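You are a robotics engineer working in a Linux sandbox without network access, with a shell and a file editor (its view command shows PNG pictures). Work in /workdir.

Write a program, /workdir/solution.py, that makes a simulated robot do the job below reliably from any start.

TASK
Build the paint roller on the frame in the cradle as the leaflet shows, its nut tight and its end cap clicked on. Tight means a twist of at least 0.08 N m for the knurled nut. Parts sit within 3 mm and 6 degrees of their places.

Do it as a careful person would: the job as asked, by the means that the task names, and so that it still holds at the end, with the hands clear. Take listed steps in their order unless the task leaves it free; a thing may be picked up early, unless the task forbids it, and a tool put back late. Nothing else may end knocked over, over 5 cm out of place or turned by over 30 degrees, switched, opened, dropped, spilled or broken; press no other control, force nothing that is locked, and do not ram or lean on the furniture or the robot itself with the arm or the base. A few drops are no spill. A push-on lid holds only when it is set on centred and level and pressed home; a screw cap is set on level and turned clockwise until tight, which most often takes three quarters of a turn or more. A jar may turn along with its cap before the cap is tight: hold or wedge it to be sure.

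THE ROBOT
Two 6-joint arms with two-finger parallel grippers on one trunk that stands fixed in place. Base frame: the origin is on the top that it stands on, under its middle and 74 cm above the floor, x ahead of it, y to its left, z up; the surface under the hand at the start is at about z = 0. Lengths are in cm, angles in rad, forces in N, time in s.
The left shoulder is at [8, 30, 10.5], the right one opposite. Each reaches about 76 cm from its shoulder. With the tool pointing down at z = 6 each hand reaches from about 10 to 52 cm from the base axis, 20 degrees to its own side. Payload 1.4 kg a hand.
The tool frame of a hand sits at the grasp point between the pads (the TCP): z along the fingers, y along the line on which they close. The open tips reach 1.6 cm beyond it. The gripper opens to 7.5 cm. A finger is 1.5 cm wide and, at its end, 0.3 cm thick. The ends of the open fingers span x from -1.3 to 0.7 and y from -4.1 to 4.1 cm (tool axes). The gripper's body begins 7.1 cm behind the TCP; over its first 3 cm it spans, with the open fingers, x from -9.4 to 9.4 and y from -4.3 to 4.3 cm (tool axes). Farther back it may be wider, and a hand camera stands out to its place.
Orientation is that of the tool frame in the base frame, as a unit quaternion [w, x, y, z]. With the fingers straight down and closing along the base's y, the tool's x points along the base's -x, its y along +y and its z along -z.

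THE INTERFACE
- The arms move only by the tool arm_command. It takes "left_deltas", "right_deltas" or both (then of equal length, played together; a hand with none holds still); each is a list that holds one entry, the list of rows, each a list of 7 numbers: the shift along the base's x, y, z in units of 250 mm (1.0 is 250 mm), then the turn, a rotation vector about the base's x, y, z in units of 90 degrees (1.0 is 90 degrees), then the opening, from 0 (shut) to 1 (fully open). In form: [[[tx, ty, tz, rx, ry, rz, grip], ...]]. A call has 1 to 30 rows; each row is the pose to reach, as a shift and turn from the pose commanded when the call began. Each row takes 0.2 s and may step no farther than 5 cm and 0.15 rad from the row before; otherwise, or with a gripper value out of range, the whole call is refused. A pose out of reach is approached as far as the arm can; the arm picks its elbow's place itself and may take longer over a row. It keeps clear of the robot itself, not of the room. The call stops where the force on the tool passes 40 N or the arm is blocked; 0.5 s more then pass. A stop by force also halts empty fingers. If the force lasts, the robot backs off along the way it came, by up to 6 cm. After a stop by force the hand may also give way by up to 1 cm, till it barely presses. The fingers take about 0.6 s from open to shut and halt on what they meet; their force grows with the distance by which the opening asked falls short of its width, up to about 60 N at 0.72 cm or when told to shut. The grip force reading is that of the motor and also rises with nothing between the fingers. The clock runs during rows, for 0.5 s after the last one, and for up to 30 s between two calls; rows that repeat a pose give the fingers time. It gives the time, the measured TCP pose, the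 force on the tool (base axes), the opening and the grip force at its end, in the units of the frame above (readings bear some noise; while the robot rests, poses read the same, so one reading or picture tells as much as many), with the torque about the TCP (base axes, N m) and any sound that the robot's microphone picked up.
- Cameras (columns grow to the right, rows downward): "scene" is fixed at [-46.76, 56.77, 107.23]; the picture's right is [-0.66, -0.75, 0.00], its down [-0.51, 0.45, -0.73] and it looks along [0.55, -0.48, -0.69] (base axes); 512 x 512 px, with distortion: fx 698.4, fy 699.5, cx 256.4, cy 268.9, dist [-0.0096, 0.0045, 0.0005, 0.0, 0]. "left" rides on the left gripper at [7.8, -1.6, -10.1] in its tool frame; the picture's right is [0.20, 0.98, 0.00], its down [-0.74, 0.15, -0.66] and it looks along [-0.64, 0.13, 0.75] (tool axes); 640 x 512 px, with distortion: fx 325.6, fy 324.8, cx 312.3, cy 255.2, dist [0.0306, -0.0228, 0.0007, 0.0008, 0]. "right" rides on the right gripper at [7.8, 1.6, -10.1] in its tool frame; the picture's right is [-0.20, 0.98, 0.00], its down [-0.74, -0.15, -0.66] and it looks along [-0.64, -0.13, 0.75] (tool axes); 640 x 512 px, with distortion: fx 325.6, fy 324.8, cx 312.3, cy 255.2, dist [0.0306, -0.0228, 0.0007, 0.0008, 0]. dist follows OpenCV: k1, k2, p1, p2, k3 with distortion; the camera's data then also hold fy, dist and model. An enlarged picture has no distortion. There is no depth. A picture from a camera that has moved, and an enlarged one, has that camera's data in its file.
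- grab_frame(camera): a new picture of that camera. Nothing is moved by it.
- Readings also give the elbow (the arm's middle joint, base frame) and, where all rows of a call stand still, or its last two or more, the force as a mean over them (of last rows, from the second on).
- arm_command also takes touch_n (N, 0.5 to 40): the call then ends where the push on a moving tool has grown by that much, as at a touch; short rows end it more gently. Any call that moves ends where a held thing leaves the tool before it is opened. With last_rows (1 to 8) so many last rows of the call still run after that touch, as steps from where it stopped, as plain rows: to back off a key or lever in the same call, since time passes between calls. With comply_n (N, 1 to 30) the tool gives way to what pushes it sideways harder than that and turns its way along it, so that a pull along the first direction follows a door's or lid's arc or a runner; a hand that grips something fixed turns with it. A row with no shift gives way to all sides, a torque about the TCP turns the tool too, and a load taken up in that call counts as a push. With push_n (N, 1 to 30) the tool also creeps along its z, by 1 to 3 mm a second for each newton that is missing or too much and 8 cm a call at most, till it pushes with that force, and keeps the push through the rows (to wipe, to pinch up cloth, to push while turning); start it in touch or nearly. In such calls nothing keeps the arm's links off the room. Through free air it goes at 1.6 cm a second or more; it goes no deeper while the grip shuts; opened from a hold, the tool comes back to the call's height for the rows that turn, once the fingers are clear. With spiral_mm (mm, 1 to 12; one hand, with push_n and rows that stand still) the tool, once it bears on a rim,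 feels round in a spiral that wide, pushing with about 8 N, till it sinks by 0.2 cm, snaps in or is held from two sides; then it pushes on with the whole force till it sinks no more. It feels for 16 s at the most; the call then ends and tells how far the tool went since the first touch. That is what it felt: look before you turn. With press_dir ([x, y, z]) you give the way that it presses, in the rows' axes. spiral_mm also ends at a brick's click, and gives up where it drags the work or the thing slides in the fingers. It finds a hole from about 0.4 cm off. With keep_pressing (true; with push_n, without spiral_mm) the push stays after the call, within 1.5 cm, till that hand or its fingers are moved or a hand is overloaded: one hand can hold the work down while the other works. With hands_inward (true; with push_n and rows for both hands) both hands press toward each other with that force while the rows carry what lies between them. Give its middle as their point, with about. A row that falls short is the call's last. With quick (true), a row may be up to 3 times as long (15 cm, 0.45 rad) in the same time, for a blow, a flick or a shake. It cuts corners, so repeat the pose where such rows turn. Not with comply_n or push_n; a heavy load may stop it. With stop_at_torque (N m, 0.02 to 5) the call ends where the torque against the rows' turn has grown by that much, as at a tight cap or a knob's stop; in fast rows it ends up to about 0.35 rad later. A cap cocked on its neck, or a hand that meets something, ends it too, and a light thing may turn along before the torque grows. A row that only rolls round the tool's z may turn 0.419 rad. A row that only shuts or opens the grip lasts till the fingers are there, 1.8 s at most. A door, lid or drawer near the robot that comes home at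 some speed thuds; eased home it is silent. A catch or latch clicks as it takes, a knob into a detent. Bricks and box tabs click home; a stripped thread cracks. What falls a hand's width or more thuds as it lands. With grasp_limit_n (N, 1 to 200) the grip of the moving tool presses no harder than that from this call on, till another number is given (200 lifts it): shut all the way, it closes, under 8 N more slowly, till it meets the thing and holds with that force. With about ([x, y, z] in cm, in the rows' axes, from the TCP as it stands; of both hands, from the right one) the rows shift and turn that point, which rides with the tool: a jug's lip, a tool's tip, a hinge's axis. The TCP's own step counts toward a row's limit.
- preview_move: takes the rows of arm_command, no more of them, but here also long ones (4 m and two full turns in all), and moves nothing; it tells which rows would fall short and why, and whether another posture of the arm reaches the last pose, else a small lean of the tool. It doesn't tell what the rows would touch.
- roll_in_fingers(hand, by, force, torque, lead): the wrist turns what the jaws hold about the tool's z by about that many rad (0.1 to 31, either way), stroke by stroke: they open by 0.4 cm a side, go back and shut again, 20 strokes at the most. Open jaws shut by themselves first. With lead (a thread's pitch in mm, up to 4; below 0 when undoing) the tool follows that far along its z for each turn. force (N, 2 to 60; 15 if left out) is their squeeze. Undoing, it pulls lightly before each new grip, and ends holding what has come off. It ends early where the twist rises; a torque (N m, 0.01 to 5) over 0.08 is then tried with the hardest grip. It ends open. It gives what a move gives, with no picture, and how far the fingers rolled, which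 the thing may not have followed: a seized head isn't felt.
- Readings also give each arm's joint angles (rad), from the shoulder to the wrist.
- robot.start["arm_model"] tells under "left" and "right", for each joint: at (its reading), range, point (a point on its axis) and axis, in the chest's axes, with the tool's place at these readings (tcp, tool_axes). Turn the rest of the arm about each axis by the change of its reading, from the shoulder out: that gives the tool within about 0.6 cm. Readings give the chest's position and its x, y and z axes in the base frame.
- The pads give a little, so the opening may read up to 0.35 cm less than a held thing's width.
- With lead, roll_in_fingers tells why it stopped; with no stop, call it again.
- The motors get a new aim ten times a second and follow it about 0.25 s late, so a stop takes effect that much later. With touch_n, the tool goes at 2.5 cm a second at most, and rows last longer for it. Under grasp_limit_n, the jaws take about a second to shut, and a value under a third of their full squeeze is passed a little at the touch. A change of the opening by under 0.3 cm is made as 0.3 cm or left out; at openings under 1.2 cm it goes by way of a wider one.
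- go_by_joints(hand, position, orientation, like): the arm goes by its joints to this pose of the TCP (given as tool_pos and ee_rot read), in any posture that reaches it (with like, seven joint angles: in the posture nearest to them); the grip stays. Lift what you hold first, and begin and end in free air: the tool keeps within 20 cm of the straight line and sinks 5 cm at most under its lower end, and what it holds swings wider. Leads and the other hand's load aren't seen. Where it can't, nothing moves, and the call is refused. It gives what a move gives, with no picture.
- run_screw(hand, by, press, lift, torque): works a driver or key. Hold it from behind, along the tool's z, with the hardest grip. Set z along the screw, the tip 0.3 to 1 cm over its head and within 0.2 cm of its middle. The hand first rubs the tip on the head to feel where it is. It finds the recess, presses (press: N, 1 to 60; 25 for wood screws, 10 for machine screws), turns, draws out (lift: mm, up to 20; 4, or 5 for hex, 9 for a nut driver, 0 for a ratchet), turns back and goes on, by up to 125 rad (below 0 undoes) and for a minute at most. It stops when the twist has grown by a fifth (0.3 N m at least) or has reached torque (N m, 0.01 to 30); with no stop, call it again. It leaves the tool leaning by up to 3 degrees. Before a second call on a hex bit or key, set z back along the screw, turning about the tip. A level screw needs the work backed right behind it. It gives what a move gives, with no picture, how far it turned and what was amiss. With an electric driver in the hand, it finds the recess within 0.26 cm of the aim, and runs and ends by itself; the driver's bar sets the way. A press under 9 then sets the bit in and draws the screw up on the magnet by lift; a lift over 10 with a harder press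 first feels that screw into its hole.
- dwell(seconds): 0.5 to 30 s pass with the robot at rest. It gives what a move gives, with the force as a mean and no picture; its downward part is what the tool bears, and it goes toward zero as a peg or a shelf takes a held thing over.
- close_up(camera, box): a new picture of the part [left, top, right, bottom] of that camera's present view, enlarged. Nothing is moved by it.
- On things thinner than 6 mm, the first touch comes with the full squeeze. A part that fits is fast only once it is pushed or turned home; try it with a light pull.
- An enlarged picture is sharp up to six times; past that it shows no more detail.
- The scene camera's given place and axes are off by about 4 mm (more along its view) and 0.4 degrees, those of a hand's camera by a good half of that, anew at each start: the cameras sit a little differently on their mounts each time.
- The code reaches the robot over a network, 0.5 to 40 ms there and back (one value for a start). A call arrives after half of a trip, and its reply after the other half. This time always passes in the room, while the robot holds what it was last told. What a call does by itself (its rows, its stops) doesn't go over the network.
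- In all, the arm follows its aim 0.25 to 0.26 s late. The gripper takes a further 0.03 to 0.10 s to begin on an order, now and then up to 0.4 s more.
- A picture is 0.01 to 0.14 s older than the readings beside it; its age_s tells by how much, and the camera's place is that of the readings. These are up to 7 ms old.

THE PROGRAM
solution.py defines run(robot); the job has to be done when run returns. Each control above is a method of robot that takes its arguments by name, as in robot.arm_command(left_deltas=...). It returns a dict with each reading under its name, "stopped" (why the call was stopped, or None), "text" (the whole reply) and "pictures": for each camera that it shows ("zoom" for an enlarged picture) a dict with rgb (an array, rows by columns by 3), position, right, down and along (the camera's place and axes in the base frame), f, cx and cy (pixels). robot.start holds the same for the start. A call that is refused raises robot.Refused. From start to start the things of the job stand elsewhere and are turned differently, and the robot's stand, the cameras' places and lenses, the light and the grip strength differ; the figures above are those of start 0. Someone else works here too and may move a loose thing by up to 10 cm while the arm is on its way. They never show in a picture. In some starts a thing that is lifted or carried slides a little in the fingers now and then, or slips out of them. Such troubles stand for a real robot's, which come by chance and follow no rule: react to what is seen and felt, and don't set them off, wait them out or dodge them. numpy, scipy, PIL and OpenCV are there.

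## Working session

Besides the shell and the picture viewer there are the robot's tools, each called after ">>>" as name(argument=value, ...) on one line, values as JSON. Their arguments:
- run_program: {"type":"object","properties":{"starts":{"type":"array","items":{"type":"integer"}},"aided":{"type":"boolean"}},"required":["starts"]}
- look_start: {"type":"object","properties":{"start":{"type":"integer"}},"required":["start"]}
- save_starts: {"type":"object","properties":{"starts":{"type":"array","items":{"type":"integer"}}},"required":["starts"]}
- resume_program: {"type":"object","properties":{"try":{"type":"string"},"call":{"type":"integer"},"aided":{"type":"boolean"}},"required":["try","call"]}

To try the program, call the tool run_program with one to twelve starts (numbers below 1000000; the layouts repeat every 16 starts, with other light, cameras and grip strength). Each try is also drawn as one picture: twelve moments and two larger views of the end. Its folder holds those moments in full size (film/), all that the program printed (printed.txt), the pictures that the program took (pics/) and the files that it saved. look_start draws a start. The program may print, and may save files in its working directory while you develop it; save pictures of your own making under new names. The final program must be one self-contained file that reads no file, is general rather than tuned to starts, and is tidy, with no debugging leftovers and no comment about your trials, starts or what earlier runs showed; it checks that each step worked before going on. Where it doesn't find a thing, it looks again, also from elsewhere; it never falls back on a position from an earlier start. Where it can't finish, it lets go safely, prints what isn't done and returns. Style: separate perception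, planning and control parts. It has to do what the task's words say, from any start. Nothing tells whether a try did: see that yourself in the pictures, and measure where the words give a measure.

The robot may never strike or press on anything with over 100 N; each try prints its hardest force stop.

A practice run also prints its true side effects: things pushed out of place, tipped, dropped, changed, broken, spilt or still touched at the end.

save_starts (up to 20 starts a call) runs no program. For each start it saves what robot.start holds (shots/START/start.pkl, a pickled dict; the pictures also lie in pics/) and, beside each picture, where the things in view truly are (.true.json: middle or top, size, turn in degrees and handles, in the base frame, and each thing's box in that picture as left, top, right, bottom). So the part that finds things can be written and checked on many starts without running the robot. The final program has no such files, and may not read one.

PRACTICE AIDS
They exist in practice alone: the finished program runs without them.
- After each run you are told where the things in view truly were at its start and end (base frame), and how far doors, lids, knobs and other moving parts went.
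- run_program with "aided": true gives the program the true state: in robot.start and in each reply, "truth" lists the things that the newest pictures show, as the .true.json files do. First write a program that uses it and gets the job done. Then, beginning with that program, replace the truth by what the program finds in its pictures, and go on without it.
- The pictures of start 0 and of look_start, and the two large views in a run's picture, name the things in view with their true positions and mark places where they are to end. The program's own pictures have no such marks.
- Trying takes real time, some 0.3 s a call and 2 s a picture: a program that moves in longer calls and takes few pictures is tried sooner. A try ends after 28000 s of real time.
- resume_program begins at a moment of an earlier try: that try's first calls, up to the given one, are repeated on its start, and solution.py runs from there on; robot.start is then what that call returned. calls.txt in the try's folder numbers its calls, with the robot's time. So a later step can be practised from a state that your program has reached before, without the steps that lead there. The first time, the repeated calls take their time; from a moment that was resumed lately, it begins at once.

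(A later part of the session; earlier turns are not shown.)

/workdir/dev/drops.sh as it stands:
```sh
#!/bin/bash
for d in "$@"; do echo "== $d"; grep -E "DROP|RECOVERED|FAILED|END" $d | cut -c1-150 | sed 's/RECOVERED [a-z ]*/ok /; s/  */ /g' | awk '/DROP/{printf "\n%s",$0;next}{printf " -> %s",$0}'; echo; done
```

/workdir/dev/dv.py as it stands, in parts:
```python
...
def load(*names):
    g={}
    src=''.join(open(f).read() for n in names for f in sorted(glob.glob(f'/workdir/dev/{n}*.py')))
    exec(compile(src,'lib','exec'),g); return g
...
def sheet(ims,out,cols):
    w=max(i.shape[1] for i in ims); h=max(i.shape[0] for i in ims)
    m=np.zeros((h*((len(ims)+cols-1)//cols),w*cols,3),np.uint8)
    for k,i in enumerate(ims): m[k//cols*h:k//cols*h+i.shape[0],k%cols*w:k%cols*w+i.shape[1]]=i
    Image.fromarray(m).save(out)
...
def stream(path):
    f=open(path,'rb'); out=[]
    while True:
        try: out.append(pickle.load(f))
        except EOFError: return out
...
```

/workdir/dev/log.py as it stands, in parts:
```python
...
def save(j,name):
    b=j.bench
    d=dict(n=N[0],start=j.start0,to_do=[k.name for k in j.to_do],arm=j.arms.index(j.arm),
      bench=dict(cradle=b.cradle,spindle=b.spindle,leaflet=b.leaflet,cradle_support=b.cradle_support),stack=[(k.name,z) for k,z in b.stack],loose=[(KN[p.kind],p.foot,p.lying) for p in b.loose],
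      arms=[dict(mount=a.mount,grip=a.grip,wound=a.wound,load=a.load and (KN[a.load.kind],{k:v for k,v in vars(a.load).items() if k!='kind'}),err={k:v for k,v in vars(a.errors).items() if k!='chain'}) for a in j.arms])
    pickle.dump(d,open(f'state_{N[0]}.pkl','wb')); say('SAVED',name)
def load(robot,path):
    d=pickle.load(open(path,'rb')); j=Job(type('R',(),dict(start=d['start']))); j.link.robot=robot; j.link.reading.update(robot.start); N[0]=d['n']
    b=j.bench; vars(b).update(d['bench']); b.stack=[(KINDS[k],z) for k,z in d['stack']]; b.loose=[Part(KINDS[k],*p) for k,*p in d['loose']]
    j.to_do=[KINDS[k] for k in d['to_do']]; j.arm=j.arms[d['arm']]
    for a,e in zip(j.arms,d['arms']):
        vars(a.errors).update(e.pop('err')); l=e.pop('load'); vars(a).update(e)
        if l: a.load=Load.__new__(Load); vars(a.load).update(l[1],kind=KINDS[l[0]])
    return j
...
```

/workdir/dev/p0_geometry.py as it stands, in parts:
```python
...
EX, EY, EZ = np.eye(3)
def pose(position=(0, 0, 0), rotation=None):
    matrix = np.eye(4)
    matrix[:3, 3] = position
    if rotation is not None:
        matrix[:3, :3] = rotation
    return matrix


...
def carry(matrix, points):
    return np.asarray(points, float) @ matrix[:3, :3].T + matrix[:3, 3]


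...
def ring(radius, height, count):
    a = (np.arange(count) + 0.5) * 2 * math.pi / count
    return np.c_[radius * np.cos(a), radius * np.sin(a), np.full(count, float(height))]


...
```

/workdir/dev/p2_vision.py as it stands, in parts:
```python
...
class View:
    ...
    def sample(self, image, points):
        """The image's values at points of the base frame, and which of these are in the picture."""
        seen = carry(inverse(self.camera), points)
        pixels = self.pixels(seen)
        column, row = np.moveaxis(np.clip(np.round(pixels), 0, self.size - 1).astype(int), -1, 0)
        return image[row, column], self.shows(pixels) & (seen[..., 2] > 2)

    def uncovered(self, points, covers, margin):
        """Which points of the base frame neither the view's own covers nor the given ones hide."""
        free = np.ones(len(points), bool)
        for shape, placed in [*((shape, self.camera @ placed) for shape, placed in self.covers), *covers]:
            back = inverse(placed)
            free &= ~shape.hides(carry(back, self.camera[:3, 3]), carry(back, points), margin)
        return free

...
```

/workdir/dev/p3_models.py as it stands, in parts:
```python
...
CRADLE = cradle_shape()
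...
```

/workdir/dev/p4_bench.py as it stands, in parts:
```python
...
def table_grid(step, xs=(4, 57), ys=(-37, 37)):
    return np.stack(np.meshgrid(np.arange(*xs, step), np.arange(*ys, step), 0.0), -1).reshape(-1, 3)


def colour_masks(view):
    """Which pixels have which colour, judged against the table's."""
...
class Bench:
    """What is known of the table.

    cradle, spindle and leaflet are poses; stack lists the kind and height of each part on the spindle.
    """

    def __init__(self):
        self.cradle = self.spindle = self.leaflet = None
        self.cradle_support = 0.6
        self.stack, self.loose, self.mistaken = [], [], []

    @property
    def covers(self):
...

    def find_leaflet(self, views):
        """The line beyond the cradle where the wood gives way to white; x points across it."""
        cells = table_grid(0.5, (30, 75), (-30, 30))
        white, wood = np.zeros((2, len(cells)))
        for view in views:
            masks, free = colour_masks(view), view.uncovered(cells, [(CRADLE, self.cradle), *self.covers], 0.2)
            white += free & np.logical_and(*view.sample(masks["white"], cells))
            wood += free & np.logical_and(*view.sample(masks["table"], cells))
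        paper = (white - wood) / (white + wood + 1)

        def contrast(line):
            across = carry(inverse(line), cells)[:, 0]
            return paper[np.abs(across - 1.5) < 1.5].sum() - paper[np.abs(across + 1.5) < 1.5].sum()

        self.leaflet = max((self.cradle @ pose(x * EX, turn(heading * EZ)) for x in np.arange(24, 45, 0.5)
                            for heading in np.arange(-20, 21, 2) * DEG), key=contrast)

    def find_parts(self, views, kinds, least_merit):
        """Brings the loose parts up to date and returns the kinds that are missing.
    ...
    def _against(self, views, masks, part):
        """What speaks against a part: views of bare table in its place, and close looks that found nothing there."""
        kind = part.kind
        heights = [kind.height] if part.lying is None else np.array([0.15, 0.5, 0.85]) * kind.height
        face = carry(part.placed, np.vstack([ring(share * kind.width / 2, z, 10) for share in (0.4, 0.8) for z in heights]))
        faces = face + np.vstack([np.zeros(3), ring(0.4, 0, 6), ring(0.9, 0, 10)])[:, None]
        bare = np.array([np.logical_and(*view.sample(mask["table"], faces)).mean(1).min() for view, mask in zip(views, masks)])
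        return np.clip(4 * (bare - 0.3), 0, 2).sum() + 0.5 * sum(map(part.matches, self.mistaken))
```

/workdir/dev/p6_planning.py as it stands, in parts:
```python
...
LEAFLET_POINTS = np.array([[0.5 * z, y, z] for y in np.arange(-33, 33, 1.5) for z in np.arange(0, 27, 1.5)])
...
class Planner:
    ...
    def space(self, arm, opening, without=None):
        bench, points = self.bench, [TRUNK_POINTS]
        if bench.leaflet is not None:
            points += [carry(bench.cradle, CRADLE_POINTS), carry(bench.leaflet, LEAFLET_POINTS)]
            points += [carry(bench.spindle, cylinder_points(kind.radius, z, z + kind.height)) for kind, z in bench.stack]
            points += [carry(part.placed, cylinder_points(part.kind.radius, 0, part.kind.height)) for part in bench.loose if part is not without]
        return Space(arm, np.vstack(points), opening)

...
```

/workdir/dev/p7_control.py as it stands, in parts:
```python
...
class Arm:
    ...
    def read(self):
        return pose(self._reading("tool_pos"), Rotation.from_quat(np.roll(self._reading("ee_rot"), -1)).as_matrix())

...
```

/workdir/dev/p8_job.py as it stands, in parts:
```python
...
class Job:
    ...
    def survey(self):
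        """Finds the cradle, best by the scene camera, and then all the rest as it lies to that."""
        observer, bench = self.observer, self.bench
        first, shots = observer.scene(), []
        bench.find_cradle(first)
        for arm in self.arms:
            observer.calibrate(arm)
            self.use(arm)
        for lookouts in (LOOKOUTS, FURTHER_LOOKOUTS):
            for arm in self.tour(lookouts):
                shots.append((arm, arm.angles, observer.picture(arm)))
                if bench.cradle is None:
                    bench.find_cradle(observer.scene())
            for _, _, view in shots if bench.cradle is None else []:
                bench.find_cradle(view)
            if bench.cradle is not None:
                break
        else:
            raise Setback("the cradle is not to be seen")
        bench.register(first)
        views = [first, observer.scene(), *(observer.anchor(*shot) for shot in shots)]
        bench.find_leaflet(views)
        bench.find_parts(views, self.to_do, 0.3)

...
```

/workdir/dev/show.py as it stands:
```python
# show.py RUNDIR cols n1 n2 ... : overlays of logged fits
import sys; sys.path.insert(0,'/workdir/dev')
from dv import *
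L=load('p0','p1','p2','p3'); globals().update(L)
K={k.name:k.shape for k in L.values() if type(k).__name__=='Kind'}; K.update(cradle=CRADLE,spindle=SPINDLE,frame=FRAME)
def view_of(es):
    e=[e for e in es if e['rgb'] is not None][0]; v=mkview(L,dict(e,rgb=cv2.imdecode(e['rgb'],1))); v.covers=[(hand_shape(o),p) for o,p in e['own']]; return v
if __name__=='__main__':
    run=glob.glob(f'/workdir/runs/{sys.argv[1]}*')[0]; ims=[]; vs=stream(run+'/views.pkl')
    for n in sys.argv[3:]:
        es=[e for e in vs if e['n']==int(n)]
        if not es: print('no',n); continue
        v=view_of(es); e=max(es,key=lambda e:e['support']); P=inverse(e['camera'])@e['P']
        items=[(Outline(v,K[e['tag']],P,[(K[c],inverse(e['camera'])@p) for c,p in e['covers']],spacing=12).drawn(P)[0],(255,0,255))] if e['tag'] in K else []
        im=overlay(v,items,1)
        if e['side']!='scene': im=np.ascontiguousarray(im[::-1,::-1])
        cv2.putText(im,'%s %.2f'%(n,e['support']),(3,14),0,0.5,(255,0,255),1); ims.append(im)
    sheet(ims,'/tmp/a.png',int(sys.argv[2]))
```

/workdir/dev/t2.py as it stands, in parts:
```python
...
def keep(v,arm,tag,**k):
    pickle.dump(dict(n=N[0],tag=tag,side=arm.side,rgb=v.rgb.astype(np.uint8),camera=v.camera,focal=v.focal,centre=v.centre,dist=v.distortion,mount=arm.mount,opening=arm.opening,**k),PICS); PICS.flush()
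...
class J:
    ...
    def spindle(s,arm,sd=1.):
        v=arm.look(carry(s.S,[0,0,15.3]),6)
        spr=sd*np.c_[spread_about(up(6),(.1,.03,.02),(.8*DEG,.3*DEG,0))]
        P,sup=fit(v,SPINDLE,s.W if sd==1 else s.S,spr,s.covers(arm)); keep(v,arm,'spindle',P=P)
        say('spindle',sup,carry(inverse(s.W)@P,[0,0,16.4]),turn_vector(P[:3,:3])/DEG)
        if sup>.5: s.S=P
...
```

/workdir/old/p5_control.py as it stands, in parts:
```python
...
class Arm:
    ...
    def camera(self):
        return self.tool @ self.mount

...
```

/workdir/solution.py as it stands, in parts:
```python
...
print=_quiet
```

```bash
cd /workdir && dev/drops.sh runs/032_start15/out.txt; echo; awk '$1>=540 && $1<=646' runs/032_start6/out.txt | grep "fetch\|foot\|missing\|fit nut" | cut -c1-130 | head -14; echo; awk '$1>=120 && $1<=160' runs/032_start1/out.txt | grep -v "  fit\|PREVIEW" | cut -c1-130 | head -30; echo;  awk '$1>=282 && $1<=444' runs/032_start6/out.txt | grep "fetch\|!!\|missing" | cut -c1-130 | head -12
```

```text
== runs/032_start15/out.txt

63 DROP cage [31.21 -6.18 22.07] [([36.4, -11.1, 1.8], 90)] -> 112 ok 72
150 DROP nut [ 28.16 -19.38 22.23] [([26.8, -15.6, 0.6], 0)] -> 167 ok 48
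198 DROP sleeve [35. 7.49 22.93] [([40.8, 11.6, 5.1], 0)] -> 218 ok 44
248 DROP end cap [ 9. -9.51 15.97] [([8.4, -12.5, 0.6], 0)] -> 302 ok 77
333 DROP flanged hub [35.5 16.59 18.76] [([38.3, 22.5, 0.9], 0)] -> 396 ok 86
425 DROP plain hub [38.45 -5.99 21.13] [([39.4, -6.8, 0.7], 0)] -> 449 FAILED plain hub could not mount the plain hub 46 [([39.4, -6.8, 0.7], 0)]
468 DROP collar [19.67 14.12 9.5 ] [([33.1, -17.0, 0.5], 0), ([20.3, 14.0, 0.5], 0)] -> 487 ok 38
517 DROP cage [ 40.44 -24.5 17.3 ] [([40.9, -24.7, 5.5], 180)] -> 1128 FAILED cage could not mount the cage 634 [([40.9, -24.7, 5.5], 180)] -> 1128 END ['+', '+', '+', '+', '+', 'plain hub', '+', 'cage']

544   missing ['nut'] col(29.8,-7.5) col(40.0,24.2) fla(34.0,16.6) cag(40.0,-24.7) pla(27.9,-24.2) sle(26.2,24.2) end(26.3,-11.9)
552 fetch nut [41.45 -9.72] 0.35 [([41.8, -8.9, 0.6], 0)] left aside 68 tilt 46
557   missing ['collar'] col(29.8,-7.5) fla(34.0,16.6) cag(40.0,-24.6) pla(28.0,-24.1) nut(41.5,-9.7 L20) sle(25.9,24.0) end(26.2,
558    fit nut 0.63 [-0.24  0.12 -0.52] [-2.29  0.03 -0.  ]
558    fit nut 0.64 [-0.24  0.12 -0.53] [-3.04 -0.02 -0.  ]
558    fit nut 0.36 [ 0.9   0.36 -0.06] [0.05 0.04 0.  ]
558    fit nut 0.62 [-0.25 -0.26 -0.51] [-22.22   0.    -0.  ]
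558    fit nut 0.64 [-0.24  0.3  -0.5 ] [ 5.64 -0.04 -0.  ]
558    fit nut 0.64 [-0.25  0.79 -0.21] [35.46 -0.04 -0.  ]
558    fit nut 0.40 [-0.09  0.6   0.13] [27.89  0.01 -0.  ]
558    fit nut 0.34 [ 0.16 -1.32 -0.1 ] [-24.38   0.     0.01]
558    fit nut 0.37 [-0.05 -0.38  0.33] [-44.72  -0.02   0.  ]
558   foot nut [40.91 -9.77  0.24] 0.39 F -0.40
562    fit nut 0.64 [ 0.17 -0.33 -0.21] [-0.52 -0.05  0.04]

120 DROP cage [24.71  9.07 22.11] [([30.9, 6.9, 1.8], 90)]
120 SAVED dropped
120  release F [-0.2  1.  -0.6] M 0.03
123  go left [22.82 39.12 20.88] miss 0.25 margin 12.47
124   missing ['cage'] col(38.8,13.8) fla(29.2,27.0) sle(16.0,24.2) end(9.8,6.0) col(7.7,-3.3) pla(31.5,11.8) nut(30.0,-24.0)
127  go left [22.08 26.12 21.07] miss 0.16 margin 9.85
128   missing ['cage'] col(38.8,13.8) fla(29.2,27.0) pla(31.6,11.8) sle(16.0,24.1) end(9.8,6.0) col(7.7,-3.3) nut(30.0,-24.0)
130  go left [16.05 14.15 21.15] miss 0.22 margin 12.61
133  go left [22.75 38.75 20.93] miss 0.36 margin 13.16
133 !! choose_grasp there is no room to take it
134 !! choose_grasp there is no room to take it
135 !! choose_grasp there is no room to take it
136 !! choose_grasp there is no room to take it
137 !! choose_grasp there is no room to take it
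138 !! choose_grasp there is no room to take it
139 !! choose_grasp there is no room to take it
140 !! choose_grasp there is no room to take it
141 !! choose_grasp there is no room to take it
142 !! choose_grasp there is no room to take it
143 !! choose_grasp there is no room to take it
143 !! mount could not mount the cage
143 FAILED cage could not mount the cage 46 [([30.9, 6.9, 1.8], 90)]
143 ===== plain hub cpu 91
143 SAVED plain hub
145 fetch plain hub [31.59 12.11] None [([32.0, 10.7, 0.7], 0)] left aside 30 tilt 16
149  go left [31.53 12.06  5.03] miss 0.20 margin 42.36
151   foot plain hub [31.34 11.95  0.1 ] None F 0.00
154   foot plain hub [30.99 11.99 -0.56] None F 31.70
155   STOP stopped in row 7 (left hand): the force on the tool passed its limit at 58 N (the readings
156   foot plain hub [31.24 11.8  -0.13] None F 15.40

282 fetched right 3.58 [0.24 0.02 1.78] [-0.28  0.   -0.96]
399 fetch sleeve [17.21 23.36] None [([16.6, 23.8, 5.1], 0)] left aside 30 tilt 15
412 fetched left 5.47 [ 1.53 -0.01  5.54] [-0.25  0.   -0.97]
427 fetch sleeve [25.94 24.09] None [([25.4, 24.7, 5.1], 0)] left aside 15 tilt 25
439 fetched left 5.50 [2.27 0.   5.42] [-0.43  0.   -0.9 ]
```

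```bash
cd /workdir && awk '$1>=556 && $1<=646' runs/032_start6/out.txt | grep "fetch\|foot\|SETD\|release\|!!" | cut -c1-120 | head -24; python3 dev/show.py 032_start6 4 558 562 564 567; dev/drops.sh runs/032_start{7,12}/out.txt
```

```text
558   foot nut [40.91 -9.77  0.24] 0.39 F -0.40
562   foot nut [ 40.84 -10.14   0.07] 0.40 F 0.80
564   foot nut [ 40.86 -10.13   0.01] 0.40 F 0.40
567 fetched left 2.33 [ 0.45 -0.01  0.54] [-0.69  0.    0.72]
567 SETDOWN
573  release F [ 4.2  0.2 28.6] M -0.48
585 fetch nut [41.03 24.47] None [([41.8, -8.9, 0.6], 0)] left aside 45 tilt 16
590   foot nut [40.49 23.23 -0.33] 2.19 F 1.10
590 !! fetch it is not as it seemed to be
601 fetch nut [41.4  24.55] None [([41.8, -8.9, 0.6], 0)] left aside 60 tilt 16
607   foot None None None F -0.30
607 !! fetch it is not as it seemed to be
630 fetch nut [41.35 24.42] None [([41.8, -8.9, 0.6], 0)] left aside 22 tilt 16
636   foot nut [40.22 24.92 -0.08] 2.15 F -0.40
636 !! fetch it is not as it seemed to be
640 !! choose_grasp there is no room to take it
641 !! choose_grasp there is no room to take it
642 !! choose_grasp there is no room to take it
643 !! choose_grasp there is no room to take it
644 !! choose_grasp there is no room to take it
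645 !! choose_grasp there is no room to take it
646 !! choose_grasp there is no room to take it
646 !! mount could not mount the nut
== runs/032_start7/out.txt

== runs/032_start12/out.txt
```

View /tmp/a.png

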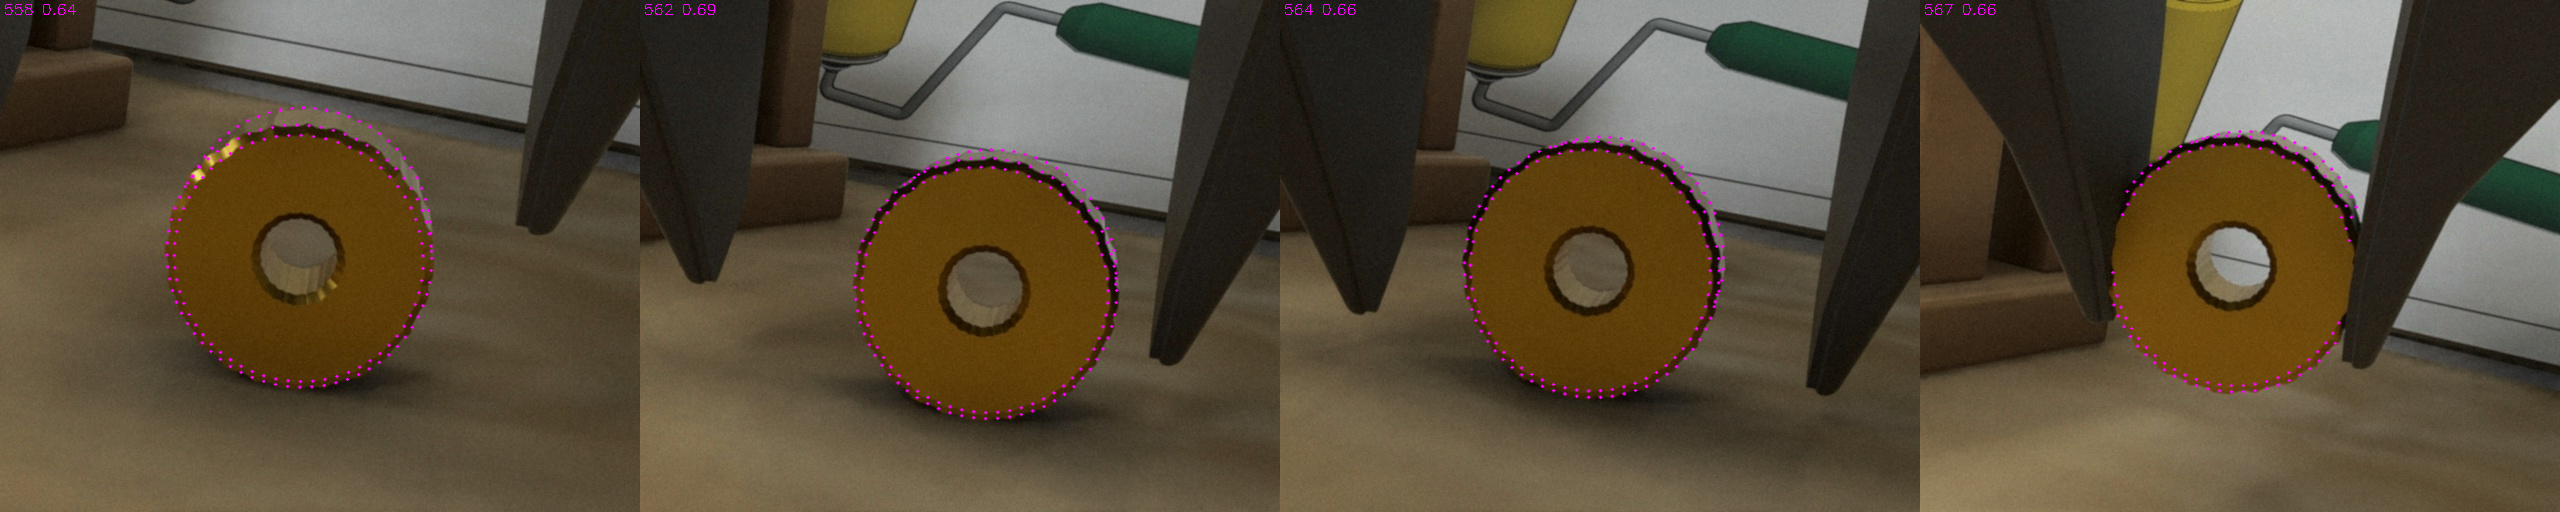

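```bash
cd /workdir && python3 - <<'E'
import sys; sys.path.insert(0,'/workdir/dev')
from dv import *
L=load('p0','p1','p2','p3'); globals().update(L)
for run,ns in (('032_start4',(145,171,198)),('032_start6',(573,))):
    c=stream(f'runs/{run}/calls.pkl')
    print([ (t['centre'],t['size']) for r in c[:30] for t in r[2].get('truth',[]) if 'shirt' in t['name']][:2])
    for n in ns:
        r=c[n-1][2]; T=pose(r['left_tool_pos'],Rotation.from_quat(np.roll(r['left_ee_rot'],-1)).as_matrix())
        F=np.array(r['left_ft_force']); M=np.array(r['left_moment'])*100
        print(n,'tcp',T[:3,3],'z',T[:3,2],'F',F,'contact offset',np.cross(F,M)/F@F if 0 else np.cross(F,M)/(F@F))
        print('   corners',carry(T,[[-9.4,4,-5.2],[-9.4,-4,-5.2],[-9.5,0,-8.7]]).round(1).tolist())
E
```

```text
[([33.7, 42.5, 3.1], [18.9, 22.9, 2.1]), ([34.0, 42.9, 1.0], [18.9, 22.9, 2.1])]
145 tcp [39.   24.48  6.42] z [-0.1   -0.683 -0.724] F [ 2.8  2.5 17.7] contact offset [-0.73  10.396 -1.353]
   corners [[37.3, 35.4, 3.5], [45.2, 33.8, 3.9], [41.6, 37.1, 6.2]]
171 tcp [39.21 24.47  6.71] z [-0.079 -0.704 -0.706] F [ 4.   3.3 16.1] contact offset [-0.984 10.969 -2.004]
   corners [[37.4, 35.3, 3.5], [45.2, 33.9, 4.0], [41.6, 37.1, 6.2]]
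198 tcp [36.14 23.31  4.37] z [-0.353 -0.4   -0.846] F [ 4.6 -1.6 15.7] contact offset [ 3.894 10.882 -0.032]
   corners [[41.2, 33.6, 3.6], [46.7, 27.8, 4.0], [45.2, 32.1, 6.7]]
[([33.7, 42.5, 3.1], [18.9, 22.9, 2.1]), ([34.0, 42.9, 1.0], [18.9, 22.9, 2.1])]
573 tcp [39.72 25.22  2.76] z [-0.086 -0.415 -0.906] F [ 4.2  0.2 28.6] contact offset [-1.175 11.262  0.094]
   corners [[38.1, 36.5, 3.5], [45.9, 34.9, 3.5], [42.3, 37.2, 6.6]]
```

```bash
cd /workdir && awk '$1>=573 && $1<=640' runs/032_start6/out.txt | grep "fit nut\|missing" | cut -c1-150 | awk '/fit nut/{printf "%s:%s ",$1,$4;next}{print}' | head -12; python3 dev/show.py 032_start6 3 590 607 636
```

```text
578   missing ['collar'] col(29.8,-7.5) fla(34.0,16.6) cag(40.0,-24.6) pla(27.9,-24.1) nut(40.6,24.4) sle(26.0,24.1) end(26.3,-11.9)
590:0.34 590:0.31 590:0.32 590:0.35 590:0.39 590:0.41 590:0.49 590:0.43 594   missing ['nut'] col(39.5,23.1) col(29.8,-7.5) fla(34.0,16.6) cag(40.0,-24.7) pla(27.9,-24.1) sle(26.2,24.1) end(26.2,-11.8)
607:0.33 607:0.33 607:0.31 607:0.37 607:0.38 607:0.32 607:0.32 607:0.31 611   missing ['nut'] col(39.5,23.1) col(29.8,-7.5) fla(34.1,16.6) cag(40.0,-24.7) pla(27.9,-24.2) sle(26.2,24.2) end(26.2,-11.8)
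615   missing ['nut'] pla(27.9,-24.1) col(29.9,-7.4) end(26.2,-11.7) col(39.5,23.1) fla(34.1,16.6) cag(40.0,-24.7) sle(26.2,24.1)
618   missing ['nut'] end(26.2,-11.7) col(29.8,-7.4) fla(34.0,16.6) pla(28.0,-24.1) cag(40.0,-24.6) col(39.5,23.1) sle(26.3,24.1)
621   missing ['nut'] col(29.8,-7.4) end(26.2,-11.7) fla(34.0,16.6) pla(28.0,-24.1) col(39.5,23.1) cag(40.0,-24.6) sle(26.3,24.1)
624   missing ['nut'] end(26.2,-11.7) pla(28.0,-24.1) col(29.8,-7.4) fla(34.0,16.6) col(39.5,23.2) cag(40.0,-24.6) sle(26.3,24.1)
636:0.34 636:0.36 636:0.36 636:0.39 636:0.34 636:0.36 636:0.42 636:0.30 
```

View /tmp/a.png

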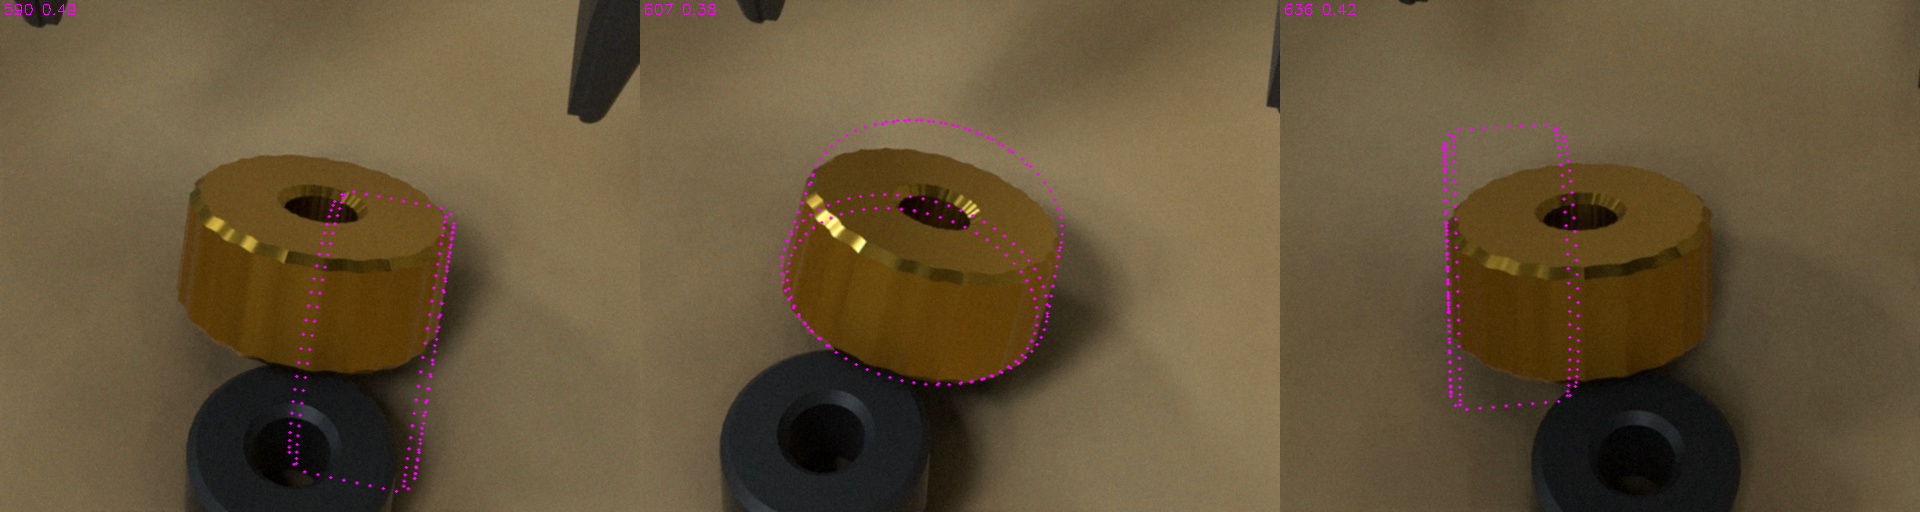

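```bash
cd /workdir && pkill -f replay.py; cat > /tmp/e4.py <<'E'
def sub(p,a,b):
    s=open('/workdir/dev/'+p).read(); assert s.count(a)==1,(p,a,s.count(a)); open('/workdir/dev/'+p,'w').write(s.replace(a,b))
# bench
sub('p4_bench.py','''        faces = face + np.vstack([np.zeros(3), ring(0.4, 0, 6), ring(0.9, 0, 10)])[:, None]
        bare = np.array([np.logical_and(*view.sample(mask["table"], faces)).mean(1).min() for view, mask in zip(views, masks)])
''','''        shifts = np.vstack([np.zeros(3), ring(0.4, 0, 6), ring(0.9, 0, 10)])[:, None]
        bare = np.array([np.logical_and(*view.sample(mask["table"], face + shifts @ view.camera[:3, :3].T)).mean(1).min()
                         for view, mask in zip(views, masks)])
''')
sub('p4_bench.py','''    cradle, spindle and leaflet are poses; stack lists the kind and height of each part on the spindle.
''','''    cradle, spindle and leaflet are poses; stack lists the kind and height of each part on the spindle;
    clutter holds places on the table that other things take up.
''')
sub('p4_bench.py','''self.cradle = self.spindle = self.leaflet = None''','''self.cradle = self.spindle = self.leaflet = self.clutter = None''')
sub('p4_bench.py','''    def find_leaflet(self, views):
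        """The line beyond the cradle where the wood gives way to white; x points across it."""
        cells = table_grid(0.5, (30, 75), (-30, 30))
        white, wood = np.zeros((2, len(cells)))
        for view in views:
            masks, free = colour_masks(view), view.uncovered(cells, [(CRADLE, self.cradle), *self.covers], 0.2)
            white += free & np.logical_and(*view.sample(masks["white"], cells))
            wood += free & np.logical_and(*view.sample(masks["table"], cells))
        paper''','''    def _tally(self, views, cells):
        """For each place on the table, in how many views it is white, bare wood, and shown at all."""
        counts = np.zeros((3, len(cells)))
        for view in views:
            masks, free = colour_masks(view), view.uncovered(cells, [(CRADLE, self.cradle), *self.covers], 0.2)
            white, shown = view.sample(masks["white"], cells)
            counts += free & shown & np.array([white, view.sample(masks["table"], cells)[0], shown])
        return counts

    def find_clutter(self, views):
        """Patches wider than any part in which the table does not show."""
        cells = table_grid(1.5, (6, 60), (-54, 54))
        _, wood, shown = self._tally(views, cells)
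        covered = (wood < 0.25 * shown).reshape(-1, 36).astype(np.float32)
        cores = (cv2.blur(covered, (7, 7)) > 0.8).astype(np.uint8)
        self.clutter = cells[cv2.dilate(cores, np.ones((5, 5))).ravel() > 0]

    def find_leaflet(self, views):
        """The line beyond the cradle where the wood gives way to white; x points across it."""
        cells = table_grid(0.5, (30, 75), (-30, 30))
        white, wood, _ = self._tally(views, cells)
        paper''')
sub('p8_job.py','''        bench.find_leaflet(views)
        bench.find_parts(views, self.to_do, 0.3)''','''        bench.find_clutter(views)
        bench.find_leaflet(views)
        bench.find_parts(views, self.to_do, 0.3)''')
sub('p6_planning.py','''carry(bench.leaflet, LEAFLET_POINTS)]
''','''carry(bench.leaflet, LEAFLET_POINTS), bench.clutter + 2 * EZ, bench.clutter + 5 * EZ]
''')
sub('log.py','leaflet=b.leaflet,','leaflet=b.leaflet,clutter=b.clutter,')
sub('log.py',"b=j.bench; vars(b).update(d['bench']);","b=j.bench; b.clutter=table_grid(1.5,(22,46),(31,54)); vars(b).update(d['bench']);")
E
python3 /tmp/e4.py; cat > dev/m20.py <<'E'
# clutter maps from surveys (replay up to the survey's end)
import sys; sys.path.insert(0,'/workdir/dev')
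from dv import *
src=''.join(open(f).read() for f in sorted(glob.glob('/workdir/dev/p[0-9]_*.py'))); ims=[]
for run in sys.argv[1:]:
    run='/workdir/runs/'+run; c=stream(run+'/calls.pkl'); st=pickle.load(open(sorted(glob.glob(run+'/state_*.pkl'))[0],'rb'))['start']
    PICS=sorted(glob.glob(run+'/pics/*.png'),key=lambda p:int(os.path.basename(p).split('_')[0]))[3:]
    class R:
        i=0; start=dict(st)
        def __getattr__(s,name):
            def f(**k):
                assert c[s.i][0]==name
                r=dict(c[s.i][2]); s.i+=1; r['pictures']={}
                if name in ('grab_frame','close_up'): p=PICS.pop(0); r['pictures'][p.split('_')[-1][:-4]]=dict(json.load(open(p[:-3]+'json')),rgb=np.array(Image.open(p).convert('RGB')))
                return r
            return f
    g={}; exec(compile(src,'s','exec'),g); j=g['Job'](R()); keep=[]; f=j.bench.find_clutter
    j.bench.find_clutter=lambda v:(keep.extend(v),f(v)); j.bench.find_parts=lambda *a:0; j.survey()
    cells=g['table_grid'](1.5,(6,60),(-54,54)); _,wood,shown=j.bench._tally(keep,cells); pickle.dump((wood,shown),open('/tmp/cl_%s.pkl'%run[-7:],'wb'))
    im=np.zeros((len(cells),3),np.uint8); im[:]=(255*wood/np.maximum(shown,1))[:,None]; im[shown==0]=(0,0,200); im2=im.copy()
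    im2[[any((j.bench.clutter==p).all(1)) for p in cells]]=(255,0,0)
    ims+=[cv2.resize(x.reshape(-1,36,3)[::-1],None,fx=4,fy=4,interpolation=0) for x in (im,im2)]
sheet(ims,'/tmp/a.png',len(ims))
E
python3 dev/m20.py 031_start24 031_start26 032_start4 032_start6
```

```text
(no output)
```

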